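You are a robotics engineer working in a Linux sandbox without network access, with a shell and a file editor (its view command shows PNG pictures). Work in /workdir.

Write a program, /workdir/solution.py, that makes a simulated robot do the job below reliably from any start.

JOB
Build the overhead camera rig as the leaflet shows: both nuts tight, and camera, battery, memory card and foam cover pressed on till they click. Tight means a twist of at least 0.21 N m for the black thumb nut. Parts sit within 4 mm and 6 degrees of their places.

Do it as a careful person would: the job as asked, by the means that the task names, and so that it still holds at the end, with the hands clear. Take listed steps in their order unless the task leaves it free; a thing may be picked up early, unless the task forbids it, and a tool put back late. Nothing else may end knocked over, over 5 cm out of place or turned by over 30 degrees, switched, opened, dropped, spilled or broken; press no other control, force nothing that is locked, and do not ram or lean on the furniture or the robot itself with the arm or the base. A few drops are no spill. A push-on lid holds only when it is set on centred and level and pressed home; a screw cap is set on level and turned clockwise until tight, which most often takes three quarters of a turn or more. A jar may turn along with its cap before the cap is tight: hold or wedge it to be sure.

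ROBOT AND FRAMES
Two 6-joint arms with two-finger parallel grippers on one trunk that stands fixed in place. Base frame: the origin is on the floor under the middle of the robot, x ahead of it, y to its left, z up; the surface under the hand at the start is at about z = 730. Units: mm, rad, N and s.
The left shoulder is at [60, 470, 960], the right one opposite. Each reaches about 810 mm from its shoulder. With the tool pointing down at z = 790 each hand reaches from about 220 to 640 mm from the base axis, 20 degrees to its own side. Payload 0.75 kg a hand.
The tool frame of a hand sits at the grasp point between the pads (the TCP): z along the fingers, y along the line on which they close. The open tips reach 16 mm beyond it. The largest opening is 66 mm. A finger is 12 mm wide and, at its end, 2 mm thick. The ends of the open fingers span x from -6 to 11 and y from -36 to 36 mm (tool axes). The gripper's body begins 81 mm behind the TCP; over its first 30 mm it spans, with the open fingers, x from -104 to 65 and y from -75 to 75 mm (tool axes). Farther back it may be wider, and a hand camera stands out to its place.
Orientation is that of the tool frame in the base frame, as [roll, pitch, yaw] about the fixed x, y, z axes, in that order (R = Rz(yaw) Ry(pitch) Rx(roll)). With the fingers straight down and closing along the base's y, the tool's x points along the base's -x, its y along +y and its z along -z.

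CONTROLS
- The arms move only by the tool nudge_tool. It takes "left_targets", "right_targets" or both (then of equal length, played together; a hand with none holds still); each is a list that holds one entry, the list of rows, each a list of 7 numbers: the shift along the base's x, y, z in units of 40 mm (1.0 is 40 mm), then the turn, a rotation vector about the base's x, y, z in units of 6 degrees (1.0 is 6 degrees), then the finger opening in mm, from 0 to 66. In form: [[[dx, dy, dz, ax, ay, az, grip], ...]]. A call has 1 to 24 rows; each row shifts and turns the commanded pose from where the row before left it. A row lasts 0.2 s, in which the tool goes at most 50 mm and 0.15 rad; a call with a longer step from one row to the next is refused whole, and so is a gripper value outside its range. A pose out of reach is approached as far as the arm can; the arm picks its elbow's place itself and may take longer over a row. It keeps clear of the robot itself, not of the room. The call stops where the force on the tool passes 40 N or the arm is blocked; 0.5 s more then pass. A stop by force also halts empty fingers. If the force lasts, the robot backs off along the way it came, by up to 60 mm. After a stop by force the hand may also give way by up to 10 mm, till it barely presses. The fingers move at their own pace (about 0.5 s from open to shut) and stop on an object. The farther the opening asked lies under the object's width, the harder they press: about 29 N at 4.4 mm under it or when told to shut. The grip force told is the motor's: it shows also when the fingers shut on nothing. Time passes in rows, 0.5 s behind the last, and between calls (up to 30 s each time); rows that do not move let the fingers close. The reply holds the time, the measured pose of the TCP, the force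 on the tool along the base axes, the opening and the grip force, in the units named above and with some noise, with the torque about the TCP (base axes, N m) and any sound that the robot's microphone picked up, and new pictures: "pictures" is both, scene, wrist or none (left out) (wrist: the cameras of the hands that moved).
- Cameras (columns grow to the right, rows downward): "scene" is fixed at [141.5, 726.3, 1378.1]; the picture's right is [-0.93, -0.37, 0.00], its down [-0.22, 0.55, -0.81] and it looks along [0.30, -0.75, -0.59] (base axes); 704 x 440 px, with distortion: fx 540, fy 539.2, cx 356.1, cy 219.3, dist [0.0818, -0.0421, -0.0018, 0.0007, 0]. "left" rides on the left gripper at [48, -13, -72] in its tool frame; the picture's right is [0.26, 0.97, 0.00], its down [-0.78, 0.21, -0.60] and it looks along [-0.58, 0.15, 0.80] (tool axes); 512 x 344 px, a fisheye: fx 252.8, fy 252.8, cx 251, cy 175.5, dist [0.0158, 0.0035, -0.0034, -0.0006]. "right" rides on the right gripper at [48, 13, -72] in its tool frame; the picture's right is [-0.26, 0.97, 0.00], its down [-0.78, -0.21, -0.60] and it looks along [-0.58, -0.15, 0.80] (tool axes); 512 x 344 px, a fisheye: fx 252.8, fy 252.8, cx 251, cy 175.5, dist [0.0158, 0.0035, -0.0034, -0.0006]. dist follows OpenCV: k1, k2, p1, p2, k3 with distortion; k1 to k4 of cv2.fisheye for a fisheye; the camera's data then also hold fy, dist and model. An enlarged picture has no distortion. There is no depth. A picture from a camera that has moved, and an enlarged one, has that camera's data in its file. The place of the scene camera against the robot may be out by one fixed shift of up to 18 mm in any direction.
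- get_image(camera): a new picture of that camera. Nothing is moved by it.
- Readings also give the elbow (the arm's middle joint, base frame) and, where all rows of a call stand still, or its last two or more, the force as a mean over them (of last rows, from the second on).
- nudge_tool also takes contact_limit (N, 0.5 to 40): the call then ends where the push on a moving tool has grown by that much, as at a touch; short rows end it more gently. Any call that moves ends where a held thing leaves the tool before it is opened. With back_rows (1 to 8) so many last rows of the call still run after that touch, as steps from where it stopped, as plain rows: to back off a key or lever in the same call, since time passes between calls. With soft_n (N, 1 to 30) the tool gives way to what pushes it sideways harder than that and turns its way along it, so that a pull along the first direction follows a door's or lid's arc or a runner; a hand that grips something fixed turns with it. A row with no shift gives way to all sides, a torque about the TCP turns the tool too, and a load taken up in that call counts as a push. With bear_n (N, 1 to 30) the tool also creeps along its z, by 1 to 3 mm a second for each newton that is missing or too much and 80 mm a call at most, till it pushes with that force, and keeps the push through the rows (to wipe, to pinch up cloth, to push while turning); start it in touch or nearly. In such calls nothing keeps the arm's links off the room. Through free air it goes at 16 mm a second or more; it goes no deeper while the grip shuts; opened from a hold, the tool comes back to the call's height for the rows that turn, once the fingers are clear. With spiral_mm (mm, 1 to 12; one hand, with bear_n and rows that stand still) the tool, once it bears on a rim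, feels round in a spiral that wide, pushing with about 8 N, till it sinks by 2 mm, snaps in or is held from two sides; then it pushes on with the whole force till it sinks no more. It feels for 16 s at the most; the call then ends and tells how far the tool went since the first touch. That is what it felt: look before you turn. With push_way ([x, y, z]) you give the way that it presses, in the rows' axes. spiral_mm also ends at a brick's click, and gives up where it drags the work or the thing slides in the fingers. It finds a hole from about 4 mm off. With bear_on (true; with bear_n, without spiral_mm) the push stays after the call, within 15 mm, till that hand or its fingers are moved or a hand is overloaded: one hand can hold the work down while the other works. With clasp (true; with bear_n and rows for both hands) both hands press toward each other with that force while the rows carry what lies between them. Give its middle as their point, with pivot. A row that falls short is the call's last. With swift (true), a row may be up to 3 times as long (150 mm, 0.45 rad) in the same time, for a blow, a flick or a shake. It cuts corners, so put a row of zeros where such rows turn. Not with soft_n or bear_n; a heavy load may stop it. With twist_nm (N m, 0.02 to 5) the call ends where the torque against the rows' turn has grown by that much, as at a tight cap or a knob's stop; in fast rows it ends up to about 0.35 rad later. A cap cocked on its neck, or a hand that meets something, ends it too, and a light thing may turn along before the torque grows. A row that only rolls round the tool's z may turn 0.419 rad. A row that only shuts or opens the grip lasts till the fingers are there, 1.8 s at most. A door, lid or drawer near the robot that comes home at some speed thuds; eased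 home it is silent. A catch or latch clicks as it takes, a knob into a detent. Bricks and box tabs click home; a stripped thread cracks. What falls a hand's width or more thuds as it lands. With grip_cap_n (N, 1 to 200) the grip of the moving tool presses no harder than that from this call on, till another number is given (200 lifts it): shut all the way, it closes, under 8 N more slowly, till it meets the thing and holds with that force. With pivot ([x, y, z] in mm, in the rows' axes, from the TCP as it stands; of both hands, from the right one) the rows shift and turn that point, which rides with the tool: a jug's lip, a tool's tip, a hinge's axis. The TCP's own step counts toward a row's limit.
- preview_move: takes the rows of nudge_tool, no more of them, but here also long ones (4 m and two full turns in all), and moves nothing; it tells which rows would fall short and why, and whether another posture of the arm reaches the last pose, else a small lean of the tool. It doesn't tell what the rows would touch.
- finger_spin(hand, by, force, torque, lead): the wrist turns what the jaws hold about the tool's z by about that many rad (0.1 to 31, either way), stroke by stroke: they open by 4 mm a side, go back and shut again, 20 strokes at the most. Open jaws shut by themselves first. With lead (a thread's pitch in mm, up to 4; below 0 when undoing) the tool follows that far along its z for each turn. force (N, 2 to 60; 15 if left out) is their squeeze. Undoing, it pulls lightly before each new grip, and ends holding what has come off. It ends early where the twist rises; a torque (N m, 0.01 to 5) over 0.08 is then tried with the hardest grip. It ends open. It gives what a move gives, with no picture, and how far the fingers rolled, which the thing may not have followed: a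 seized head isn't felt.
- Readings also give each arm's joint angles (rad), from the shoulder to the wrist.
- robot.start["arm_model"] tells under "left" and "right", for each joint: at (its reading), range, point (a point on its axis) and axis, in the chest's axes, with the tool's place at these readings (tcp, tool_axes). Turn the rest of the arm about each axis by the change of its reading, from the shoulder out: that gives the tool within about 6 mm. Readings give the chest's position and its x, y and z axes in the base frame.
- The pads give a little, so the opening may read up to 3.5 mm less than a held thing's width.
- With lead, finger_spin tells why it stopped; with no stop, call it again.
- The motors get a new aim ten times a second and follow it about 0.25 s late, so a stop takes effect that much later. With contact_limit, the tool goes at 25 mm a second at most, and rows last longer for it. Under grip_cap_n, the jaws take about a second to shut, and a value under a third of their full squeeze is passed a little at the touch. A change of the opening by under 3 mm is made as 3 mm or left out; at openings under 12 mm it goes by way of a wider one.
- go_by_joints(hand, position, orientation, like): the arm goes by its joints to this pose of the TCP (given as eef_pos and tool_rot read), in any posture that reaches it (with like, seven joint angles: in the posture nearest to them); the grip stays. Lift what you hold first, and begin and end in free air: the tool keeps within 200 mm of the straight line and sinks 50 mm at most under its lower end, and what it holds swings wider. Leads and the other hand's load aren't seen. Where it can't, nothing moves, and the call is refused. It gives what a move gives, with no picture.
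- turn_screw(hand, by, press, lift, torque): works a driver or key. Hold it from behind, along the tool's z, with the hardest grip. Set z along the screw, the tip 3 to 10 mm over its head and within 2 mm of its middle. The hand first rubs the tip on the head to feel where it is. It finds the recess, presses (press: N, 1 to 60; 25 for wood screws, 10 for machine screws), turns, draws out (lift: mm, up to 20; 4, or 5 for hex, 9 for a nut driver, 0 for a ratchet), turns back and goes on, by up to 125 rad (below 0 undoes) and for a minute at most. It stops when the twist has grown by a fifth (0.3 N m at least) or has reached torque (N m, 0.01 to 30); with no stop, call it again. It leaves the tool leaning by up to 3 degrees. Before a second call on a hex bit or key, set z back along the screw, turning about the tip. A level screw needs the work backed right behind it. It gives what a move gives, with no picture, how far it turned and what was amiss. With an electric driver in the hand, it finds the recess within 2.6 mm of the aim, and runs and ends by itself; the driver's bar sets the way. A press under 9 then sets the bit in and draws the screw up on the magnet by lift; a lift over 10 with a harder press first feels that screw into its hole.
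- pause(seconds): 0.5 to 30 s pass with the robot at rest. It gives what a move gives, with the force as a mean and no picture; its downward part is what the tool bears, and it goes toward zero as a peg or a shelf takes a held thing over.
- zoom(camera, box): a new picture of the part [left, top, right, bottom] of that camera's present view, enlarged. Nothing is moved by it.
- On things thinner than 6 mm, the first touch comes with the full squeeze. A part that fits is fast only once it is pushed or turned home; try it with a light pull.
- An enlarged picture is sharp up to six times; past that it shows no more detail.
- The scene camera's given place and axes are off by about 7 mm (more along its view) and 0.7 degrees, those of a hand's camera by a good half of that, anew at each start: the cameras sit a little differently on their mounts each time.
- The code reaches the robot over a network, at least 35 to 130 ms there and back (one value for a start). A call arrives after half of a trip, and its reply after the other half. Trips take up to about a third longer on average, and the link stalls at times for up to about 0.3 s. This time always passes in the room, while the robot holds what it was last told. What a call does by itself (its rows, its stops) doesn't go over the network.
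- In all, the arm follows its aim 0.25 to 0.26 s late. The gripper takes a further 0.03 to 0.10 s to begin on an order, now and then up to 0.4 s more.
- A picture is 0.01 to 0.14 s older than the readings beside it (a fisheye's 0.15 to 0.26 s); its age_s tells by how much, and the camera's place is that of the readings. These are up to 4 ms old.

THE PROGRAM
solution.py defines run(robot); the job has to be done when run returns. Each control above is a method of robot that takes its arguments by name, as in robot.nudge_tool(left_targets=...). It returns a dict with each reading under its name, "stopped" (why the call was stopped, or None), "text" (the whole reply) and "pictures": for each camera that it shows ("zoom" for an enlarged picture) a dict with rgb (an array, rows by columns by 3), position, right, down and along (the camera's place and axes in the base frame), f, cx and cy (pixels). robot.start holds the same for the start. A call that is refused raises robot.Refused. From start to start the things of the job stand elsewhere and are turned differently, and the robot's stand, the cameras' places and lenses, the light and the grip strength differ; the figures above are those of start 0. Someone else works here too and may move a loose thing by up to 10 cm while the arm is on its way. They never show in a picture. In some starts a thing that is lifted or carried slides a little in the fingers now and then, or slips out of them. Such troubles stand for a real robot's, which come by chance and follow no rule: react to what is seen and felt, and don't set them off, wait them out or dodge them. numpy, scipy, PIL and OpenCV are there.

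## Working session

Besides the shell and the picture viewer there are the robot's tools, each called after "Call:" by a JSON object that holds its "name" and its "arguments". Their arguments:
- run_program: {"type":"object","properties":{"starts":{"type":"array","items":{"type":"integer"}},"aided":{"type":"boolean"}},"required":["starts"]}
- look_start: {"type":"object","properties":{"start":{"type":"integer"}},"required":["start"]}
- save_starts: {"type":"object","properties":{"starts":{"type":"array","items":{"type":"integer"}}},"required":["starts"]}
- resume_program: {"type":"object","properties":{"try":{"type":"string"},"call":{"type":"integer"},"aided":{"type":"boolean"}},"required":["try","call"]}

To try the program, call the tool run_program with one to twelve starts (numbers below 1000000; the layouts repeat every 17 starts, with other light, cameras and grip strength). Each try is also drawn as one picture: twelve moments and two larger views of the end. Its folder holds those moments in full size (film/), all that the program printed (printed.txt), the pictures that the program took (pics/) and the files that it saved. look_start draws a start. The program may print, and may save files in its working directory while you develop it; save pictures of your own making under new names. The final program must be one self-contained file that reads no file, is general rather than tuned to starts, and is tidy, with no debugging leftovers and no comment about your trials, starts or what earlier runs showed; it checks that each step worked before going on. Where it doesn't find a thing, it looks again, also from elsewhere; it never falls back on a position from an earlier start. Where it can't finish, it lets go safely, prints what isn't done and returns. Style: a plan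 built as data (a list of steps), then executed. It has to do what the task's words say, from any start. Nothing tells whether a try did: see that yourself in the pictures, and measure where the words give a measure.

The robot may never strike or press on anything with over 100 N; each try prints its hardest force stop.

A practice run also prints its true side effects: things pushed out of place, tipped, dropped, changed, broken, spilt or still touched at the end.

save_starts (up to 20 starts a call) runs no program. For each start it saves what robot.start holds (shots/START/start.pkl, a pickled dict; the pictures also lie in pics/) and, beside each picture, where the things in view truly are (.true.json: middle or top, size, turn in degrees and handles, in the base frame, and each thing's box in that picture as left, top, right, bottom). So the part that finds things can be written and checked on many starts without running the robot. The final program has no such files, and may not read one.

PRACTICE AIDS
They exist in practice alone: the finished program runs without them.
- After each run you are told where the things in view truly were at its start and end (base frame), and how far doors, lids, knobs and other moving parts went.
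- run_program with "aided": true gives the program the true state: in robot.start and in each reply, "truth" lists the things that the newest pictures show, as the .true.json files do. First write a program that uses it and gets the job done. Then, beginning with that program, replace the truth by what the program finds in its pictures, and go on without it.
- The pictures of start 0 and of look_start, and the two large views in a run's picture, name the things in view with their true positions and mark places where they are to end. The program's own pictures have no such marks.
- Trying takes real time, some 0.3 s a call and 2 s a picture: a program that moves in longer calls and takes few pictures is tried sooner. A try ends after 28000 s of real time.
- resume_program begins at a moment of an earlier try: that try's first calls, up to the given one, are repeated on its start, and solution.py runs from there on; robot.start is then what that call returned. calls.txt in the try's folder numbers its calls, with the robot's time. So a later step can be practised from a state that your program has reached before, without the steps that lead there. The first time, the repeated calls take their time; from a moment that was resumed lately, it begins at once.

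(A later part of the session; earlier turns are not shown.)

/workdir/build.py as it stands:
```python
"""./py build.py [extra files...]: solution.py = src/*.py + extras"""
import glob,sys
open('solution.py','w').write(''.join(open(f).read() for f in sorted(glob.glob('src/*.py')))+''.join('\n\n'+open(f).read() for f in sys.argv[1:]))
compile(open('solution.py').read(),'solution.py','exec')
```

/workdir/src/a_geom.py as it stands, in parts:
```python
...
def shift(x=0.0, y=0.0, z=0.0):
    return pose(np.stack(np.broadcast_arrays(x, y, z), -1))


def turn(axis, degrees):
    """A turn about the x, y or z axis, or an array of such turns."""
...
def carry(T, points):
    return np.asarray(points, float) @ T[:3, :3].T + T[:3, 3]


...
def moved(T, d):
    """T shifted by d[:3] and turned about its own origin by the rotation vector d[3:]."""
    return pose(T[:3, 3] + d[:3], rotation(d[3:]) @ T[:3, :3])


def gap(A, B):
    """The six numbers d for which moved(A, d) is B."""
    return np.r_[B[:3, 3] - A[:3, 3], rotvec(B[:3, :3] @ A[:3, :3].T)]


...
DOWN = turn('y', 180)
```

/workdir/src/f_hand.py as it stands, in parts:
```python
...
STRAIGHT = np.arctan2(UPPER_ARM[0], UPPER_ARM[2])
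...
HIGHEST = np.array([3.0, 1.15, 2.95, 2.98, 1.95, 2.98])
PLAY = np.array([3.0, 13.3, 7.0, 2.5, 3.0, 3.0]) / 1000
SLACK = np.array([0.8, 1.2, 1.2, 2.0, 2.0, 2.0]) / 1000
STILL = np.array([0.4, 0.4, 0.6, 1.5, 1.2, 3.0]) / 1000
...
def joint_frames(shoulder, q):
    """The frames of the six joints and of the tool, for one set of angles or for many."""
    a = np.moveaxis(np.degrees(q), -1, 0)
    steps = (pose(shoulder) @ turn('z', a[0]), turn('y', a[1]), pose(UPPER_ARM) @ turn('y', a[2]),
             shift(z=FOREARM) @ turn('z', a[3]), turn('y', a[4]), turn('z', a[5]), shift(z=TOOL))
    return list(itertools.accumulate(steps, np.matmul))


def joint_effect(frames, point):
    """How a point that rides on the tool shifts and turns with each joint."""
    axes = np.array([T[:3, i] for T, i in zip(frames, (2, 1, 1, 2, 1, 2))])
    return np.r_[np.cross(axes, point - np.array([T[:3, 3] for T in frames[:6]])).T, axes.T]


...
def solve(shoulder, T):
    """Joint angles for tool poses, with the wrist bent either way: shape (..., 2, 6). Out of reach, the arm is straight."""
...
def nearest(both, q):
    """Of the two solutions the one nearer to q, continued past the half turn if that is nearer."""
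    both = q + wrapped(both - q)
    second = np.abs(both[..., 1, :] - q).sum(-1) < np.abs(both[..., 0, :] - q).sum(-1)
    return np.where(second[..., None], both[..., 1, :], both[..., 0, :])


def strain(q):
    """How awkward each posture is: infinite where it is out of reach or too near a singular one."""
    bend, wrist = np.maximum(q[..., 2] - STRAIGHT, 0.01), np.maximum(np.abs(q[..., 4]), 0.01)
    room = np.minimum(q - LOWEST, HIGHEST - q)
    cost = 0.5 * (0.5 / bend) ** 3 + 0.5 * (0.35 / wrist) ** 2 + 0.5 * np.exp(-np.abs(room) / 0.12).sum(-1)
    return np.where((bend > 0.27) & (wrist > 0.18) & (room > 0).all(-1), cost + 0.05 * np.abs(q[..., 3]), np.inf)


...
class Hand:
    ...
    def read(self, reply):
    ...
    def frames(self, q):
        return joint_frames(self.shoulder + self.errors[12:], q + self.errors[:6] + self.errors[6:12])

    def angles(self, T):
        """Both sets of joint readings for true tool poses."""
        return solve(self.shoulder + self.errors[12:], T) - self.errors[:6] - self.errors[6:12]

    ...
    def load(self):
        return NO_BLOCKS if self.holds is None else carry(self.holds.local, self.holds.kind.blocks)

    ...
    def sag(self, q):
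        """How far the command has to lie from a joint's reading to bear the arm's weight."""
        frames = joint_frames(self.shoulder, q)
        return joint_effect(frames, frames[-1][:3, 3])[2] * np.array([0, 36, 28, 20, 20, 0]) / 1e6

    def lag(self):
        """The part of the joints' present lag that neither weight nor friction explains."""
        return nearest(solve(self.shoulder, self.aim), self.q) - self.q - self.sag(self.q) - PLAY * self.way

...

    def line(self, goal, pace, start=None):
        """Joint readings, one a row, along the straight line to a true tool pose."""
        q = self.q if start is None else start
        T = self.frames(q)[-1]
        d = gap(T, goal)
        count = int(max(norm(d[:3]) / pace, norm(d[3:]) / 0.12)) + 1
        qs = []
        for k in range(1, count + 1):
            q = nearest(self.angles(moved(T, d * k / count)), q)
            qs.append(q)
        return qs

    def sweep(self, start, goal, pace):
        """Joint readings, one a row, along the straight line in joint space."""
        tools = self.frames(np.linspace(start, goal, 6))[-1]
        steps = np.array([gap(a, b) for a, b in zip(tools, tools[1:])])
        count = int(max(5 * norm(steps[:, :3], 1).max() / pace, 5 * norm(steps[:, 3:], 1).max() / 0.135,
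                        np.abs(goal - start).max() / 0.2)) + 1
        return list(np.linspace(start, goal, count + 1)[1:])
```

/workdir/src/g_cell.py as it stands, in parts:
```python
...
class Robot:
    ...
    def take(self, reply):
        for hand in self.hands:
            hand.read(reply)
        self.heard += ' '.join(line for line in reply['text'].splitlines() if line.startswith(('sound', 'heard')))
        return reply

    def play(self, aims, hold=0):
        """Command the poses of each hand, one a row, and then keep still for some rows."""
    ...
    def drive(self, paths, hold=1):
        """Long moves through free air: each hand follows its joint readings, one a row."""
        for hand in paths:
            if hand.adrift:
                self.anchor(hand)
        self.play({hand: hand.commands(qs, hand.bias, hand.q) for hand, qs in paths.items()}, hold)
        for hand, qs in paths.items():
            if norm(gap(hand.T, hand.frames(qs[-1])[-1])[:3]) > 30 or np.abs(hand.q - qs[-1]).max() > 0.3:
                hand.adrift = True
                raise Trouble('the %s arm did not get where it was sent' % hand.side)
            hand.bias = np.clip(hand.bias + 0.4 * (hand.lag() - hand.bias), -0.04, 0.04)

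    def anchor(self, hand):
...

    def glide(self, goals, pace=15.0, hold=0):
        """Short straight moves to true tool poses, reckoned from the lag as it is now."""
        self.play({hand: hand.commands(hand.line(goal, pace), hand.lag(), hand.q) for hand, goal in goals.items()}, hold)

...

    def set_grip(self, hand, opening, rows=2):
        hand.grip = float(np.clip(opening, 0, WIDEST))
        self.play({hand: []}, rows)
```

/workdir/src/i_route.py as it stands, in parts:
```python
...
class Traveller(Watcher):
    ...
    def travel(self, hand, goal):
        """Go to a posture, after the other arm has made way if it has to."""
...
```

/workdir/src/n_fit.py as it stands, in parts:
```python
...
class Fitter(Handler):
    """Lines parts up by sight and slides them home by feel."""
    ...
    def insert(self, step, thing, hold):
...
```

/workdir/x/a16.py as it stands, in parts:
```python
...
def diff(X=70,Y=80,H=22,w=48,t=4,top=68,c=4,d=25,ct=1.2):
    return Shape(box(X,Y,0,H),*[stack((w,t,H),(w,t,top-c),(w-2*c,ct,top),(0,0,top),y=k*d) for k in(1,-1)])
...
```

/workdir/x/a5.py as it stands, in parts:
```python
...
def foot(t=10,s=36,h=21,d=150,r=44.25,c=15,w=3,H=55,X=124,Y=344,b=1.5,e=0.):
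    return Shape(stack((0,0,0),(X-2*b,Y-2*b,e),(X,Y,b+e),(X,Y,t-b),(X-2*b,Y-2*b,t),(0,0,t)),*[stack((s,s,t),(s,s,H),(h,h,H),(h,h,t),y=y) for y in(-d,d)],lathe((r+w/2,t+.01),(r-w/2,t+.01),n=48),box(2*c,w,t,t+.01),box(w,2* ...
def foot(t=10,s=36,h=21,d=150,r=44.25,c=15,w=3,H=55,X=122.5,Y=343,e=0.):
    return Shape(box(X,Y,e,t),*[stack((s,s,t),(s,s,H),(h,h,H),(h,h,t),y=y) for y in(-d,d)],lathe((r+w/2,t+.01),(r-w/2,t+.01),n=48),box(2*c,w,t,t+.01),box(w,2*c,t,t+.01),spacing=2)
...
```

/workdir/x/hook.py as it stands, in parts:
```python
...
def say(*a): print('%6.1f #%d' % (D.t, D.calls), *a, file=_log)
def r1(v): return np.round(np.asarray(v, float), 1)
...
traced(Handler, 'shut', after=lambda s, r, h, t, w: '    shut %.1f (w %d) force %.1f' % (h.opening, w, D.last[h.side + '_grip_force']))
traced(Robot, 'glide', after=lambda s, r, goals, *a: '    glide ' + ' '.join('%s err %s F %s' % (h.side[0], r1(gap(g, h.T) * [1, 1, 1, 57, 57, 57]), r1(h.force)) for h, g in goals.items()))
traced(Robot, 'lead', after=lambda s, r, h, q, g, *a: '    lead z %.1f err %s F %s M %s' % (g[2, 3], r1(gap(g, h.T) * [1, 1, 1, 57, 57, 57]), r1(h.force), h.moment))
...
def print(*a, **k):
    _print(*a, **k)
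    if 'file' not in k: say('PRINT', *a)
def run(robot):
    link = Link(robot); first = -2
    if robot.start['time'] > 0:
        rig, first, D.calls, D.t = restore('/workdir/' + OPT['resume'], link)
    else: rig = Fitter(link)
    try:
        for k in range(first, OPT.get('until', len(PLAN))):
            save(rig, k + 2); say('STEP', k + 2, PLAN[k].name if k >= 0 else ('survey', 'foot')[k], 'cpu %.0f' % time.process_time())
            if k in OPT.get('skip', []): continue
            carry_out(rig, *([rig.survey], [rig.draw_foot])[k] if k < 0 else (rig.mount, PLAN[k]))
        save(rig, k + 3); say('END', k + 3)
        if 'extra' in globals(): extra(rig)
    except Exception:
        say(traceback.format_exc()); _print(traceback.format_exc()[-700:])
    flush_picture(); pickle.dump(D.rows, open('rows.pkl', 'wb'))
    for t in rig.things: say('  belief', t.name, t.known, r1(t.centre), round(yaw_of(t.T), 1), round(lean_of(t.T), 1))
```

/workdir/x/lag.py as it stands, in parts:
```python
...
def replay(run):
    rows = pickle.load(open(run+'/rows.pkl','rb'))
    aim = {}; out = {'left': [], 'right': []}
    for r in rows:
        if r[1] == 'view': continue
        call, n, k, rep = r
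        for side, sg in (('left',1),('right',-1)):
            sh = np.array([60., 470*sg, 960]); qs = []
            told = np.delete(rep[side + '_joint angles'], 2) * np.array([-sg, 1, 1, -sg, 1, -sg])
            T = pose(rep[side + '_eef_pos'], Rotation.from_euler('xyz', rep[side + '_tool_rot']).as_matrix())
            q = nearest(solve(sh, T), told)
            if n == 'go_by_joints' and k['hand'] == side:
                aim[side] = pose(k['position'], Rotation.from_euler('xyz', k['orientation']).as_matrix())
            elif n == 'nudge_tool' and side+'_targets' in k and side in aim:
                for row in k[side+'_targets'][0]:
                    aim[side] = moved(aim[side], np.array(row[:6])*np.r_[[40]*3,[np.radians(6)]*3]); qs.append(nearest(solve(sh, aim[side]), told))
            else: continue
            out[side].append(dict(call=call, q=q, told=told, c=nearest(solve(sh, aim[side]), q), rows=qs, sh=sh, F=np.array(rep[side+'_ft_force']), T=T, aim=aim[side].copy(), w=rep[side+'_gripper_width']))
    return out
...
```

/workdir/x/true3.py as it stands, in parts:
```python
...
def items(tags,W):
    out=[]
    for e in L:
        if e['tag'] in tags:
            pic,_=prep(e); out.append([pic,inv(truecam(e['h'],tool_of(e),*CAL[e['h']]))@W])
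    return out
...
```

```bash
cd /workdir && cat > x/lag2.py <<'EOF'
import sys
sys.path.insert(0,'/workdir/x')
from lag import *
rows = {r[0]: r[3] for r in pickle.load(open(sys.argv[1]+'/rows.pkl','rb')) if r[1] != 'view'}
out = replay(sys.argv[1]); np.set_printoptions(precision=1, suppress=True, linewidth=200, formatter={'float': lambda v: '%6.1f' % v})
side = sys.argv[2]; a, b = map(int, sys.argv[3:5])
L = out[side]; X=[]; Y=[]
for p, e in zip(L, L[1:]):
    if a <= e['call'] <= b:
        fr = joint_frames(e['sh'], e['q']); J = joint_effect(fr, fr[-1][:3,3]); J[:3] /= 1000
        r = rows[e['call']]
        tau = -J.T @ np.r_[r[side+'_ft_force'], r[side+'_moment']]
        print(e['call'], 'dq', 1000*(e['q']-p['q']), 'lag', 1000*(e['c']-e['q']), 'tau', 10*tau, 'q5 %.2f' % e['q'][4])
        X.append(tau); Y.append(1000*(e['c']-e['q']))
X=np.array(X); Y=np.array(Y)
for j in range(6):
    c=np.polyfit(X[:,j],Y[:,j],1); print(j, c, np.std(Y[:,j]-np.polyval(c,X[:,j])))
EOF
./py x/lag2.py runs/017_start4 right 236 328; cat runs/017_start4/calls.txt | sed -n 240,250p | cut -c1-400
```

```text
240 dq [ -12.5   -5.3    2.7  -15.2   11.7    8.5] lag [ -10.3  -38.6    0.7  -17.6    3.4    5.6] tau [  -4.2  -20.0   -6.2   -0.3   -7.7   -0.4] q5 -1.12
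243 dq [  -3.2    2.5   -4.5   -5.6   -2.8    3.5] lag [  -7.8   -9.9  -11.4  -14.9   -1.3    5.3] tau [  -2.2    6.0    1.1   -0.1    2.8   -0.0] q5 -1.13
246 dq [   4.5    4.0   -0.1    5.7   -0.1   -4.0] lag [  -0.2   -6.9  -14.4   -1.6   -4.4   -2.1] tau [  -5.4   -1.2   -6.5   -0.8   -0.3   -0.2] q5 -1.13
249 dq [   3.5   12.5   -5.1   10.3   -7.9    6.8] lag [  -1.9   -7.6  -13.6   -6.0   -5.0    1.7] tau [   4.4    2.2   -3.4   -2.0    2.0    0.0] q5 -1.13
250 dq [   0.4    6.7   -1.0   -5.3   -6.5    1.9] lag [  -2.3   -3.6  -14.3   -8.7   -4.3    7.3] tau [  10.4    3.7   -7.1   -4.5    3.9    1.3] q5 -1.14
251 dq [  -0.2    6.4   -4.9   -5.1   -6.8   -0.6] lag [  -2.0    1.2  -11.6   -6.4   -3.8   14.8] tau [   4.5   17.7    3.7   -0.8    7.0    0.8] q5 -1.15
252 dq [  -5.0  -34.1   12.3   16.5   31.4  -11.2] lag [  -4.1  -36.6    5.6   -5.5   -1.2   -1.2] tau [  -1.5  -16.9   -3.5    0.2   -6.7    0.1] q5 -1.12
256 dq [   5.8    1.1   -3.8   -4.5  -13.8   -2.0] lag [   1.6   -0.7  -13.6   -9.9  -13.7    1.5] tau [  11.7    0.6   -4.7   -4.4    2.3    0.0] q5 -1.13
259 dq [   1.5   13.8   -3.4    3.0  -12.0   -0.4] lag [   2.2   -1.9  -17.5    0.6  -11.5    2.2] tau [   1.9    5.1   -1.8   -1.1    2.3    0.2] q5 -1.14
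262 dq [   3.2    3.7   -8.1   15.9   -0.7    1.2] lag [  -0.0   -2.9  -15.3   -7.4  -10.7    3.4] tau [   1.5    0.3   -5.7   -2.0    1.1   -0.0] q5 -1.14
265 dq [   0.9    9.5   -3.0   -2.7   -3.1    6.1] lag [  -1.4   -1.4  -13.8  -14.8  -13.8   10.2] tau [   8.8   -4.2   -8.9   -4.7    0.4    0.3] q5 -1.15
266 dq [  -1.5    8.7   -1.3   -5.5   -9.3    0.8] lag [   0.3    1.0  -14.7  -12.0  -10.7   16.4] tau [   9.4    6.3   -3.0   -3.1    3.8    1.2] q5 -1.15
267 dq [  -0.3    7.0   -4.2   -4.6   -8.1    2.0] lag [   0.7    5.2  -12.8   -9.9   -8.8   21.2] tau [  10.0   20.9    5.4   -1.5    8.7    0.9] q5 -1.16
268 dq [   0.6  -34.3   19.0    9.9   28.9   -5.4] lag [   2.5  -33.9   -4.6    3.4   -2.0   -4.9] tau [  -2.8  -19.2   -4.9   -0.2   -7.5   -0.3] q5 -1.13
272 dq [   2.1   -8.4  -19.0   28.8   16.5  -33.9] lag [   1.6  -32.9  -11.8   -1.9   -5.3    2.3] tau [  -0.2  -16.6   -8.7   -1.7   -5.8    0.2] q5 -1.12
275 dq [   3.1    6.4    5.5    5.5  -12.7    5.7] lag [  -1.3   -5.9    0.8  -15.2   -4.0    9.9] tau [   2.9    2.2    1.3   -0.3    0.6    0.1] q5 -1.13
278 dq [  -1.6    1.7    0.5   -9.1    7.0    4.7] lag [  -7.8   -3.5  -15.7  -13.0   -0.5    9.7] tau [   4.0   -4.5   -8.3   -3.9    1.1   -0.4] q5 -1.12
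281 dq [  -0.6   -0.6   -0.7   -0.1    1.0    1.2] lag [  -7.9  -33.4  -17.0   -5.0    0.3   -2.0] tau [   0.3  -19.8   -9.4   -2.6   -6.6   -0.3] q5 -1.12
284 dq [  -1.1    3.3    0.8   -0.6   -5.3   -0.7] lag [  -6.8   -6.7  -20.5   -1.9   -3.3   -3.2] tau [   5.7   -4.2   -9.5   -4.0    0.6    0.0] q5 -1.13
287 dq [   2.7   -5.1   -3.7   13.4    4.5   -6.3] lag [  -2.9  -35.8  -18.6  -11.4    5.0   -1.8] tau [  -0.1  -20.9  -12.3   -3.0   -6.1   -0.0] q5 -1.12
290 dq [  -3.2    5.8    4.4  -23.8    0.1   17.7] lag [  -8.1  -10.8   -8.1   -4.0    4.2   -7.5] tau [   0.3   -0.3    0.6    0.1   -0.1    0.0] q5 -1.12
293 dq [  -0.9    8.6   -5.3    7.1   -5.5   -1.0] lag [   0.4   -7.7  -21.9    4.1   -5.2   -8.0] tau [   3.9   -0.9   -6.5   -2.6    1.0    0.1] q5 -1.13
294 dq [   0.1    8.0   -4.4   -0.8   -6.0   -0.6] lag [   0.3   -5.0  -19.3   -3.3   -4.6    0.4] tau [  -0.3    9.0   -1.1   -0.6    3.5    0.7] q5 -1.13
295 dq [   0.5   11.7   -6.3    1.9   -4.5   -0.3] lag [  -0.0   -5.7  -15.1   -8.1   -6.0    8.0] tau [  -0.4   -2.3   -6.8   -1.4    0.5    0.9] q5 -1.14
296 dq [   0.3    9.6   -0.9    0.7   -4.4   10.2] lag [  -0.2   -4.2  -16.6  -11.6   -7.6    4.9] tau [   6.1    1.3   -5.4   -3.0    2.3    0.5] q5 -1.14
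297 dq [  -0.1   60.1  -18.9  -15.0  -30.3   29.6] lag [  -0.5   -4.7  -11.7  -12.1   -4.1   14.6] tau [   4.6   16.0    1.9   -1.4    6.8    1.0] q5 -1.17
298 dq [   3.7 -114.0   39.3   25.7   55.5  -53.3] lag [  -0.5  -38.5    1.1   -6.9    4.9   -1.9] tau [  -3.3  -19.3   -2.8    0.8   -8.0    0.1] q5 -1.12
302 dq [  -5.5   -0.7   -3.2  -10.0   14.0   -2.7] lag [  -5.8   -9.3  -12.8   -9.8   -2.7   -4.4] tau [   1.9    0.9   -4.5   -2.3    2.1   -0.4] q5 -1.10
305 dq [   0.7    4.1   -1.6    0.2   -5.5    0.8] lag [   0.1   -6.5  -10.8   -9.9  -11.9   -3.1] tau [   4.8    1.7   -3.5   -2.0    1.6    0.1] q5 -1.11
308 dq [   1.7    9.6    5.7   -4.5  -13.9    8.5] lag [  -0.6   -9.7   -1.1   -5.6   -3.3   -0.2] tau [   0.4    2.9    2.1    0.4    0.3    0.0] q5 -1.12
311 dq [  -3.2  -13.1   -2.1    6.6   18.5  -13.7] lag [  -4.9  -33.1  -15.9   -4.1   -3.0   -0.1] tau [   1.9  -22.2  -14.5   -3.9   -6.0    0.6] q5 -1.11
314 dq [   0.6   12.9   -7.3   -0.5  -10.7   14.3] lag [   2.9   -9.6  -11.3   -4.9   -8.3   -0.1] tau [   4.4    3.9   -2.4   -1.6    2.2    0.5] q5 -1.12
317 dq [  -0.1   -9.1   10.3   -1.9    5.4  -10.6] lag [   5.1  -36.5   -2.5   -1.2   -3.8   -6.4] tau [   2.4  -13.6   -1.7   -0.7   -5.1   -0.1] q5 -1.11
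320 dq [   0.3    0.4   -2.2   -3.1   -3.6    5.5] lag [   6.3   -4.4  -19.9    2.5  -10.5   -1.2] tau [   2.0   -1.4   -7.3   -3.0    1.1   -0.3] q5 -1.11
323 dq [   3.7   14.3   -7.5    2.6   -8.1    3.5] lag [   4.1   -7.0  -16.2   -1.4   -8.3    1.0] tau [   3.4    2.6   -4.9   -1.9    2.4    0.6] q5 -1.12
324 dq [   0.0   10.7   -6.4    0.4   -5.9   -5.1] lag [   5.7   -6.7  -13.8   -2.7   -7.7   11.1] tau [   3.9    4.0   -7.2   -2.6    3.5    1.4] q5 -1.13
325 dq [   0.1   15.9   -3.8    0.8   -6.0    6.4] lag [   5.7  -11.7  -12.1   -6.4   -7.8   12.0] tau [   5.9    1.1   -9.0   -3.6    2.9    1.2] q5 -1.13
326 dq [  -0.2    9.3   -2.5   -1.1   -4.1    3.9] lag [   4.7  -12.0   -9.1  -12.5   -5.8   16.8] tau [   2.6   -1.2   -7.6   -2.8    1.0    0.9] q5 -1.14
327 dq [   1.8   60.7  -16.6   -8.9  -32.0   34.7] lag [   3.4  -11.1   -7.5  -18.0   -5.8   19.3] tau [   5.2   -2.0  -10.5   -5.0    1.2    0.7] q5 -1.17
328 dq [  -3.8   34.6   -7.2  -19.2  -17.1   31.3] lag [   6.8   -6.1  -11.0   -8.8   -4.6   13.4] tau [   8.9    9.4   -2.4   -3.4    5.2    0.9] q5 -1.19
0 [   3.2   -1.5] 4.112895885922684
1 [  10.9  -10.4] 5.971164306167554
2 [   5.2   -9.3] 5.95894050579662
3 [   7.6   -5.6] 5.383247501119699
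4 [  -5.9   -4.7] 3.890961044040174
5 [  99.3    0.9] 5.714653548049533
240 279.3 s nudge_tool
241 279.4 s zoom
242 279.5 s zoom
243 280.5 s nudge_tool
244 280.6 s zoom
245 280.7 s zoom
246 281.8 s nudge_tool
247 281.8 s zoom
248 282.0 s zoom
249 283.0 s nudge_tool
250 283.9 s nudge_tool
```

```bash
cd /workdir && cat > x/e_rep.py <<'EOF'
def run(robot):
    np.set_printoptions(precision=1, suppress=True, linewidth=200, formatter={'float': lambda v: '%6.2f' % v})
    f = open('log.txt', 'w')
    rig = Fitter(robot); h = rig.right
    T = shift(500, -170, 1020) @ turn('z', 50) @ turn('y', -80) @ DOWN
    qs = h.angles(T); q = qs[np.argmin(strain(qs))]
    rig.drive({h: h.sweep(h.q, q, 45)})
    def go(rows):
        rig.take(robot.nudge_tool(right_targets=[[[*map(float, np.array(r) / [40, 40, 40, 6, 6, 6]), 66.] for r in rows]]))
    def test(name, rows, n=8):
        out = []
        for k in range(n):
            go(rows(k) if callable(rows) else rows); out.append(h.pose_read)
        g = np.array([gap(out[0], T) * [1, 1, 1, 1000, 1000, 1000] for T in out])
        print(name, '\n std', g[1:].std(0), '\n step', np.diff(g[1:], axis=0).std(0), '\n last', g[-1], 'force', h.force, file=f, flush=True)
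    Z = [0] * 6
    a = np.array([-4, 4, 20, 0, 0, 0.])
    test('pure', [a, Z, -a / 2, -a / 2, Z])
    test('pure fast', [a, -a])
    b = np.array([-4, 4, 20, 1, -1.5, 0.5])
    test('rot', [b, Z, -b / 2, -b / 2, Z], 14)
    test('rot then pure', [b, b * [0, 0, 0, -1, -1, -1], -a / 2, -a / 2, Z], 14)
    c = np.array([0, 0, 0, 0.01, 0, 0])
    test('tiny rot', [a + c, Z, -a / 2, -a / 2 - c, Z], 10)
    c = np.array([0, 0, 0, 0.3, 0, 0])
    test('small rot', [a + c, Z, -a / 2, -a / 2 - c, Z], 10)
    test('pure', [a, Z, -a / 2, -a / 2, Z])
    for d in ([1, 0, 0], [0, 1, 0], [0, 0, 1], [-1, -1, -1], [0.5, 0, 0], [0, -0.5, 0]):
        before = h.pose_read
        go([a + np.r_[d, 0, 0, 0], Z, -a / 2, -a / 2, Z]); print(d, gap(before, h.pose_read) * [1, 1, 1, 1000, 1000, 1000], file=f, flush=True)
    for k in range(10):
        before = h.pose_read
        go([[0, 0, -1, 0, 0, 0]]); print('down 1', gap(before, h.pose_read) * [1, 1, 1, 1000, 1000, 1000], file=f, flush=True)
    for k in range(8):
        before = h.pose_read
        go([[1 if k < 4 else 0, 0 if k < 4 else -2, 0, 0, 0, 0]]); print('side', gap(before, h.pose_read) * [1, 1, 1, 1000, 1000, 1000], file=f, flush=True)
    before = h.pose_read; rig.take(robot.pause(seconds=10)); print('pause', gap(before, h.pose_read) * [1, 1, 1, 1000, 1000, 1000], file=f, flush=True)
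EOF
./py build.py x/e_rep.py
```

```text
(no output)
```

Call:
{"name": "run_program", "arguments": {"starts": [4]}}

```text
start 4: the program ran to its end; ended at 147 s after 99 calls; force stops 0; side effects: none; picture: runs/018_start4/film.png
truly, at the start (base frame, mm): rig foot middle [568.0, -20.0, 769.0], turned -90.0 degrees; rig post middle [638.0, 310.0, 854.0], turned -90.0 degrees; spacer sleeve middle [330.0, 258.0, 760.0], turned -61.0 degrees; light panel middle [517.0, 223.0, 767.0], turned 64.0 degrees; diffuser middle [413.0, 331.0, 778.0], turned -90.0 degrees; rig post middle [638.0, 230.0, 854.0], turned -90.0 degrees; spacer sleeve middle [347.0, 192.0, 760.0], turned -135.0 degrees; light panel middle [542.0, 315.0, 767.0], turned -180.0 degrees; diffuser middle [413.0, 281.0, 778.0], turned -90.0 degrees; camera bridge middle [418.0, -20.0, 769.0], turned -90.0 degrees; camera lens middle [519.0, -246.0, 773.0], turned 2.0 degrees; microphone middle [638.0, -260.0, 784.0], turned -90.0 degrees; black thumb nut middle [367.0, -291.0, 750.0], turned 165.0 degrees; black thumb nut middle [441.0, -396.0, 750.0], turned 151.0 degrees; film camera middle [543.0, -430.0, 760.0], turned 113.0 degrees; camera battery middle [638.0, -360.0, 771.0], turned -90.0 degrees
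truly, at the end (base frame, mm): rig foot middle [568.0, -20.0, 769.0], turned -90.0 degrees; rig post middle [638.0, 310.0, 854.0], turned -90.0 degrees; spacer sleeve middle [330.0, 258.0, 760.0], turned -61.0 degrees; light panel middle [517.0, 223.0, 767.0], turned 64.0 degrees; diffuser middle [413.0, 331.0, 778.0], turned -90.0 degrees; rig post middle [638.0, 230.0, 854.0], turned -90.0 degrees; spacer sleeve middle [347.0, 192.0, 760.0], turned -135.0 degrees; light panel middle [542.0, 315.0, 767.0], turned -180.0 degrees; diffuser middle [413.0, 281.0, 778.0], turned -90.0 degrees; camera bridge middle [418.0, -20.0, 769.0], turned -90.0 degrees; camera lens middle [519.0, -246.0, 773.0], turned 2.0 degrees; microphone middle [638.0, -260.0, 784.0], turned -90.0 degrees; black thumb nut middle [367.0, -291.0, 750.0], turned 165.0 degrees; black thumb nut middle [441.0, -396.0, 750.0], turned 151.0 degrees; film camera middle [543.0, -430.0, 760.0], turned 113.0 degrees; camera battery middle [638.0, -360.0, 771.0], turned -90.0 degrees
```

```bash
cd /workdir && cat runs/018_start4/log.txt
```

```text
pure 
 std [  0.74   0.53   0.89   0.37   0.47   0.87] 
 step [  0.70   0.76   1.30   0.57   0.68   1.46] 
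 last [  0.60  -1.10   2.90  -0.28   1.40  -1.07] force [  0.10   0.00   0.60]
pure fast 
 std [  0.45   0.93   1.13   0.60   0.98   0.98] 
 step [  0.67   0.89   1.17   0.95   1.68   1.54] 
 last [  0.40  -2.40  -0.70   1.05   1.60  -0.14] force [ -0.60   0.00   1.10]
rot 
 std [  0.60   0.68   1.64   2.08   2.95   1.76] 
 step [  0.87   0.78   2.40   3.26   4.33   2.68] 
 last [ -0.10  -0.90  -2.50  -2.61   8.78  -0.44] force [ -0.80   0.00  -0.10]
rot then pure 
 std [  1.00   0.70   0.54   1.89   2.00   2.02] 
 step [  1.08   0.82   0.86   2.25   3.40   2.26] 
 last [ -0.40  -1.10   1.90  -1.99   2.47  -5.08] force [  0.80   0.10   1.20]
tiny rot 
 std [  0.70   0.75   0.63   0.71   0.81   0.95] 
 step [  0.95   1.11   0.91   1.13   1.17   1.40] 
 last [  2.60   2.20  -1.10  -1.85   0.82  -1.98] force [  0.50   0.70   0.60]
small rot 
 std [  0.64   0.80   0.60   0.44   1.95   1.09] 
 step [  0.93   1.09   0.69   0.66   1.83   1.64] 
 last [ -1.20   1.90   2.50  -0.41   6.60   1.61] force [  0.00   1.30   1.80]
pure 
 std [  0.65   0.95   0.71   1.56   1.40   0.91] 
 step [  0.82   1.21   0.93   2.11   1.66   1.67] 
 last [ -1.80   1.00   1.10  -2.41  -5.37   2.43] force [  0.20  -0.20   2.20]
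[1, 0, 0] [  1.20  -0.50   0.70   0.00   0.00   0.00]
[0, 1, 0] [ -0.20   2.00  -1.30  -0.16  -0.25   1.02]
[0, 0, 1] [  1.00   0.40   0.30  -0.44   1.17  -2.06]
[-1, -1, -1] [ -0.90  -1.10  -1.40   0.52  -1.04   0.04]
[0.5, 0, 0] [  0.10  -0.60   0.90   0.24   0.37   0.97]
[0, -0.5, 0] [ -1.00   0.30   1.00  -1.16   0.04  -0.96]
down 1 [  0.60  -0.20  -1.60   0.40   0.63   1.94]
down 1 [  0.30  -0.10  -1.60  -0.24  -0.38   0.03]
down 1 [  0.30   0.20  -1.40  -0.32  -0.50   0.04]
down 1 [ -0.70  -0.50  -1.10  -0.16  -0.25   0.02]
down 1 [ -0.50  -0.20  -0.60   0.32   0.50   1.96]
down 1 [  0.70  -0.50  -1.10   0.57   0.88  -3.08]
down 1 [ -0.40   0.00  -0.30   0.51  -1.04  -0.96]
down 1 [  0.30   0.20  -1.80  -0.35   1.29   0.93]
down 1 [ -0.30  -0.20  -0.50  -0.33  -0.50  -0.96]
down 1 [  0.20  -0.20  -1.00   0.74   1.12   0.90]
side [  0.50  -0.10  -2.50  -1.96   4.24  -2.18]
side [  0.50  -1.00  -0.20  -0.60  -0.89   0.08]
side [  0.00   0.20  -1.60  -2.04   2.33  -0.06]
side [  1.20  -0.70  -0.90  -1.20   1.78   0.94]
side [  0.60  -0.70  -0.30  -1.83   0.87   0.03]
side [  1.50  -3.00   0.40   1.11  -1.92  -0.92]
side [  0.40  -0.80   0.80   2.54  -3.40   2.11]
side [  0.80  -1.70  -0.30  -0.57   0.94  -3.04]
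pause [ -0.70  -0.40  -0.70  -0.87   2.29   2.89]
```

```bash
cd /workdir && cat > x/e_fine.py <<'EOF'
def run(robot):
    np.set_printoptions(precision=1, suppress=True, linewidth=200, formatter={'float': lambda v: '%6.2f' % v})
    f = open('log.txt', 'w')
    rig = Fitter(robot); rng = np.random.default_rng(0)
    def commands(h, qs, gain, park):
        aims = []
        for before, q in zip([h.q, *qs], qs):
            way = np.sign(q - before)
            h.way = np.where(np.abs(q - before) > STILL, way, 0 if park else h.way)
            angles = q + h.sag(q) + h.play * h.way + h.bias
            aims.append(joint_frames(h.shoulder, angles)[-1])
        return aims
    def learn(h, before, gain):
        lag = nearest(solve(h.shoulder, h.aim), h.q) - h.q - h.sag(h.q) - h.bias
        went = (h.q - before) * h.way > STILL
        s = np.where(went, lag - h.play * h.way, lag - np.clip(lag, -h.play, h.play))
        h.bias = h.bias + gain * s
        h.play = np.clip(h.play + 0.1 * s * h.way * went, 0.6 * PLAY, 1.6 * PLAY)
    def move(goals, mode):
        if mode == 'old': return rig.glide(goals, 6, 1)
        gain, park, hold = mode
        before = {h: h.q for h in goals}
        rig.play({h: commands(h, h.line(g, 6), gain, park) for h, g in goals.items()}, hold)
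        for h in goals: learn(h, before[h], gain)
    for T0 in (shift(500, 190, 1020) @ turn('z', -50) @ turn('y', -80) @ DOWN, shift(450, 220, 1010) @ turn('z', -20) @ turn('y', -35) @ DOWN):
        M = np.diag([1, -1, 1, 1.]); base = {}
        for h in rig.hands:
            T = T0 if h.sign > 0 else M @ T0 @ M
            qs = h.angles(T); q = qs[np.argmin(strain(qs))]; base[h] = T; h.play = PLAY.copy()
            rig.drive({h: h.sweep(h.q, q, 45)})
        for mode in ('old', (0.5, True, 1), (0.5, False, 1), (0.25, True, 1), (0.5, True, 0), (0.4, True, 3)):
            E = []
            for k in range(4):
                goal = {h: moved(T, rng.normal(0, 1, 6) * [2, 2, 0, .01, .01, .01]) for h, T in base.items()}
                move({h: shift(z=8) @ g for h, g in goal.items()}, mode)
                e = []
                for z in (4, 2, 2, 2, -1):
                    move({h: shift(z=z) @ g for h, g in goal.items()}, mode)
                    e.append([gap(shift(z=z) @ g, h.T) * [1, 1, 1, 1000, 1000, 1000] for h, g in goal.items()])
                E.append(e)
            E = np.array(E)
            print(mode, 'xy', np.sqrt((E[..., :2] ** 2).sum(-1).mean((0, 2))), 'z', np.sqrt((E[..., 2] ** 2).mean((0, 2))), 'rot', np.sqrt((E[..., 3:] ** 2).sum(-1).mean()), file=f, flush=True)
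        for h in rig.hands: print(1000 * h.play, 1000 * h.bias, h.q, file=f, flush=True)
EOF
./py build.py x/e_fine.py
```

```text
(no output)
```

Call:
{"name": "run_program", "arguments": {"starts": [4]}}

```text
start 4: the program ran to its end; ended at 319 s after 294 calls; force stops 0; side effects: none; picture: runs/019_start4/film.png
truly, at the start (base frame, mm): rig foot middle [568.0, -20.0, 769.0], turned -90.0 degrees; rig post middle [638.0, 310.0, 854.0], turned -90.0 degrees; spacer sleeve middle [330.0, 258.0, 760.0], turned -61.0 degrees; light panel middle [517.0, 223.0, 767.0], turned 64.0 degrees; diffuser middle [413.0, 331.0, 778.0], turned -90.0 degrees; rig post middle [638.0, 230.0, 854.0], turned -90.0 degrees; spacer sleeve middle [347.0, 192.0, 760.0], turned -135.0 degrees; light panel middle [542.0, 315.0, 767.0], turned -180.0 degrees; diffuser middle [413.0, 281.0, 778.0], turned -90.0 degrees; camera bridge middle [418.0, -20.0, 769.0], turned -90.0 degrees; camera lens middle [519.0, -246.0, 773.0], turned 2.0 degrees; microphone middle [638.0, -260.0, 784.0], turned -90.0 degrees; black thumb nut middle [367.0, -291.0, 750.0], turned 165.0 degrees; black thumb nut middle [441.0, -396.0, 750.0], turned 151.0 degrees; film camera middle [543.0, -430.0, 760.0], turned 113.0 degrees; camera battery middle [638.0, -360.0, 771.0], turned -90.0 degrees
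truly, at the end (base frame, mm): rig foot middle [568.0, -20.0, 769.0], turned -90.0 degrees; rig post middle [638.0, 310.0, 854.0], turned -90.0 degrees; spacer sleeve middle [330.0, 258.0, 760.0], turned -61.0 degrees; light panel middle [517.0, 223.0, 767.0], turned 64.0 degrees; diffuser middle [413.0, 331.0, 778.0], turned -90.0 degrees; rig post middle [638.0, 230.0, 854.0], turned -90.0 degrees; spacer sleeve middle [347.0, 192.0, 760.0], turned -135.0 degrees; light panel middle [542.0, 315.0, 767.0], turned -180.0 degrees; diffuser middle [413.0, 281.0, 778.0], turned -90.0 degrees; camera bridge middle [418.0, -20.0, 769.0], turned -90.0 degrees; camera lens middle [519.0, -246.0, 773.0], turned 2.0 degrees; microphone middle [638.0, -260.0, 784.0], turned -90.0 degrees; black thumb nut middle [367.0, -291.0, 750.0], turned 165.0 degrees; black thumb nut middle [441.0, -396.0, 750.0], turned 151.0 degrees; film camera middle [543.0, -430.0, 760.0], turned 113.0 degrees; camera battery middle [638.0, -360.0, 771.0], turned -90.0 degrees
```

```bash
cd /workdir && cat runs/019_start4/log.txt
```

```text
old xy [  1.73   1.32   1.00   1.07   1.73] z [  2.23   1.61   2.21   2.83   2.32] rot 7.187107478343741
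(0.5, True, 1) xy [  1.00   0.89   0.90   0.64   1.26] z [  0.82   0.81   1.70   1.89   1.38] rot 5.434647357206698
(0.5, False, 1) xy [  1.54   1.08   0.80   0.92   1.07] z [  1.11   0.73   0.76   1.01   1.24] rot 4.790311622239121
(0.25, True, 1) xy [  1.29   0.61   0.81   0.91   0.75] z [  1.32   0.74   0.86   0.85   1.49] rot 4.9133089916511885
(0.5, True, 0) xy [  1.12   1.00   1.20   1.03   0.80] z [  0.82   1.27   0.76   1.00   0.89] rot 5.1486250825370075
(0.4, True, 3) xy [  1.14   0.81   0.93   0.99   0.77] z [  1.41   0.83   1.09   1.04   1.63] rot 5.418022392600621
[  2.07  10.84   7.46   1.93   2.00   2.52] [ -1.67   5.38   1.98  -0.31  -0.09  -1.36] [ -0.39   0.16   2.09   0.85  -0.66  -0.62]
[  1.86  10.82   6.39   2.26   1.80   2.85] [  0.77   0.43   7.01   0.40   0.01   1.48] [  0.39   0.17   2.11  -0.79  -0.68   0.57]
old xy [  1.47   1.23   0.84   1.03   1.07] z [  2.66   2.64   2.75   2.43   3.06] rot 7.366970394325306
(0.5, True, 1) xy [  1.20   0.89   0.86   0.97   1.15] z [  1.53   1.15   0.87   1.06   0.81] rot 5.643933970236168
(0.5, False, 1) xy [  1.09   1.13   0.93   0.89   1.23] z [  1.50   1.03   1.02   0.71   1.20] rot 4.3658500409028065
(0.25, True, 1) xy [  1.04   0.86   0.67   0.52   1.26] z [  1.39   0.75   0.45   0.64   1.31] rot 4.508514028211908
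(0.5, True, 0) xy [  1.32   0.72   0.59   0.49   1.15] z [  1.04   0.94   0.69   0.61   1.64] rot 4.481361864401554
(0.4, True, 3) xy [  1.39   1.12   0.92   1.17   0.90] z [  1.01   0.94   0.80   0.62   0.59] rot 5.594851162377423
[  1.95   9.44   6.78   1.62   2.05   1.80] [  0.84   1.96   7.51  -1.15  -5.51   3.09] [ -0.64   0.02   1.84   0.25   0.72  -0.43]
[  1.99  10.49   6.89   1.50   2.78   1.90] [  4.10   0.47   0.18  -5.12   5.72  11.70] [  0.64   0.02   1.84  -0.26   0.70   0.42]
```

```bash
cd /workdir && python3 - <<'EOF'
import re
p='src/f_hand.py'; s=open(p).read()
s=s.replace("PLAY = np.array([3.0, 13.3, 7.0, 2.5, 3.0, 3.0]) / 1000\n","PLAY = np.array([2.5, 12.5, 7.0, 2.0, 2.5, 2.5]) / 1000\nSTIFFNESS = np.array([150, 300, 230, 30, 50, 10]) * 1000.0\n")
a=s.index("    def lag(self):"); b=s.index("    def line(self")
s=s[:a]+'''    def learn(self, before):
        """After a move through free air: take in the part of the joints' lag that neither weight nor friction explains."""
        lag = nearest(solve(self.shoulder, self.aim), self.q) - self.q - self.sag(self.q) - self.bias
        went = (self.q - before) * self.way > STILL
        self.bias = np.clip(self.bias + 0.35 * (lag - np.where(went, PLAY * self.way, np.clip(lag, -PLAY, PLAY))), -0.04, 0.04)

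    def commands(self, qs, start, push=0.0):
        """Poses to command, one a row, that lead the joints from start through qs in spite of sag and friction;
        push is what the commands are to lie beyond that."""
        aims = []
        for before, q in zip([start, *qs], qs):
            self.way = np.where(np.abs(q - before) > STILL, np.sign(q - before), 0)
            angles = q + self.sag(q) + PLAY * self.way + self.bias + push
            angles[2] = max(angles[2], STRAIGHT + 0.06)
            aims.append(joint_frames(self.shoulder, angles)[-1])
        return aims

'''+s[b:]
open(p,'w').write(s)
p='src/g_cell.py'; s=open(p).read()
s=s.replace("""        self.play({hand: hand.commands(qs, hand.bias, hand.q) for hand, qs in paths.items()}, hold)
""","""        self.play({hand: hand.commands(qs, hand.q) for hand, qs in paths.items()}, hold)
""").replace("""            hand.bias = np.clip(hand.bias + 0.4 * (hand.lag() - hand.bias), -0.04, 0.04)
""","""            hand.learn(qs[max(len(qs) - 4, 0)])
""")
a=s.index("    def glide("); b=s.index("    def set_grip")
s=s[:a]+'''    def glide(self, goals, pace=15.0, free=True):
        """Short straight moves to true tool poses."""
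        before = {hand: hand.q for hand in goals}
        self.play({hand: hand.commands(hand.line(goal, pace), hand.q) for hand, goal in goals.items()})
        for hand in goals if free else ():
            hand.learn(before[hand])

    def lead(self, hand, start, goal, pace=8.0):
        """Command a straight move on from the posture start, whatever holds the hand back; gives the posture aimed at."""
        qs = hand.line(goal, pace, start)
        self.play({hand: hand.commands(qs, start)})
        return qs[-1]

'''+s[b:]
open(p,'w').write(s)
p='x/hook.py'; s=open(p).read()
s=s.replace("    try:\n        for k in range(first","    k = first - 1\n    try:\n        for k in range(first")
s=s.replace("after=lambda s, r, goals, *a: '    glide","after=lambda s, r, goals, *a, **k: '    glide")
open(p,'w').write(s)
EOF
cat > x/e_k.py <<'EOF'
def extra(rig):
    data = []
    for hand, tilt, yaw, y in ((rig.right, 35, 40, -60), (rig.left, 50, -70, 60), (rig.left, 40, -10, 60), (rig.right, 55, 80, -90)):
        T = rig.foot.T @ shift(-20, y, 10) @ turn('z', yaw) @ turn('y', -tilt) @ DOWN @ shift(z=-18)
        qs = hand.angles(shift(z=40) @ T); q = qs[np.argmin(strain(qs))]
        hand.grip = 0
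        rig.travel(hand, q)
        rig.glide({hand: shift(z=12) @ T}); rig.glide({hand: shift(z=8) @ T})
        q = hand.q
        for z in range(5, -12, -3):
            q = rig.lead(hand, q, shift(z=z) @ T)
            if hand.T[2, 3] - T[2, 3] - z > 2.5: break
        q0, way = hand.q, hand.way.copy(); tip = carry(hand.T, (3.5, 0, 16))
        J = joint_effect(hand.frames(q0), tip)
        for F in [(0, 0, -f) for f in (2, 6, 10, 15, 20, 25)] + [(7, 0, -25), (-7, 0, -25), (0, 7, -25), (0, -7, -25), (0, 0, -25), (0, 0, -15), (0, 0, -5)]:
            c = q0 + hand.sag(q0) + PLAY * way + hand.bias + J[:3].T @ F / STIFFNESS
            rig.play({hand: [joint_frames(hand.shoulder, c)[-1]]}, 3)
            say('F', F, 'read', r1(hand.force), hand.moment, 'dq', r1(1000 * (hand.q - q0)), 'tip', r1(carry(hand.T, (3.5, 0, 16)) - tip))
            data.append((hand.sign, F, c, hand.q, q0, hand.force, hand.moment, J, way))
        rig.glide({hand: shift(z=40) @ T}); rig.park(hand)
    pickle.dump(data, open('k.pkl', 'wb'))
EOF
echo '{"until": -1, "resume": "runs/017_start4/state/01.pkl"}' > opt.json; ./py build.py x/hook.py x/e_k.py
```

```text
(no output)
```

Call:
{"name": "resume_program", "arguments": {"try": "017_start4", "call": 123}}

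```text
start 4: the program ran to its end; ended at 208 s after 21 calls; force stops 0; side effects: none; picture: runs/020_start4/film.png
truly, at the start (base frame, mm): rig foot middle [568.0, -20.0, 769.0], turned -90.0 degrees; rig post middle [638.0, 310.0, 854.0], turned -90.0 degrees; spacer sleeve middle [330.0, 258.0, 760.0], turned -61.0 degrees; light panel middle [517.0, 223.0, 767.0], turned 64.0 degrees; diffuser middle [413.0, 331.0, 778.0], turned -90.0 degrees; rig post middle [638.0, 230.0, 854.0], turned -90.0 degrees; spacer sleeve middle [347.0, 192.0, 760.0], turned -135.0 degrees; light panel middle [542.0, 315.0, 767.0], turned -180.0 degrees; diffuser middle [413.0, 281.0, 778.0], turned -90.0 degrees; camera bridge middle [418.0, -20.0, 769.0], turned -90.0 degrees; camera lens middle [519.0, -246.0, 773.0], turned 2.0 degrees; microphone middle [638.0, -260.0, 784.0], turned -90.0 degrees; black thumb nut middle [367.0, -291.0, 750.0], turned 165.0 degrees; black thumb nut middle [441.0, -396.0, 750.0], turned 151.0 degrees; film camera middle [543.0, -430.0, 760.0], turned 113.0 degrees; camera battery middle [638.0, -360.0, 771.0], turned -90.0 degrees
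truly, at the end (base frame, mm): rig foot middle [568.0, -20.0, 769.0], turned -90.0 degrees; rig post middle [638.0, 310.0, 854.0], turned -90.0 degrees; spacer sleeve middle [330.0, 258.0, 760.0], turned -61.0 degrees; light panel middle [517.0, 223.0, 767.0], turned 64.0 degrees; diffuser middle [413.0, 331.0, 778.0], turned -90.0 degrees; rig post middle [638.0, 230.0, 854.0], turned -90.0 degrees; spacer sleeve middle [347.0, 192.0, 760.0], turned -135.0 degrees; light panel middle [542.0, 315.0, 767.0], turned -180.0 degrees; diffuser middle [413.0, 281.0, 778.0], turned -90.0 degrees; camera bridge middle [422.0, -17.0, 769.0], turned -88.0 degrees; camera lens middle [519.0, -246.0, 773.0], turned 2.0 degrees; microphone middle [638.0, -260.0, 784.0], turned -90.0 degrees; black thumb nut middle [367.0, -291.0, 750.0], turned 165.0 degrees; black thumb nut middle [441.0, -396.0, 750.0], turned 151.0 degrees; film camera middle [543.0, -430.0, 760.0], turned 113.0 degrees; camera battery middle [638.0, -360.0, 771.0], turned -90.0 degrees
Traceback (most recent call last):
  File "solution.py", line 1981, in run
    if 'extra' in globals(): extra(rig)
                             ~~~~~^^^^^
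  File "solution.py", line 2007, in extra
    rig.glide({hand: shift(z=40) @ T}); rig.park(hand)
                                        ~~~~~~~~^^^^^^
  File "solution.py", line 1167, in park
    self.drive({hand: path}, hold=0)
    ~~~~~~~~~~^^^^^^^^^^^^^^^^^^^^^^
  File "solution.py", line 952, in drive
    raise Trouble('the %s arm did not get where it was sent' % hand.side)
<run_path>.Trouble: the right arm did not get where it was sent
```

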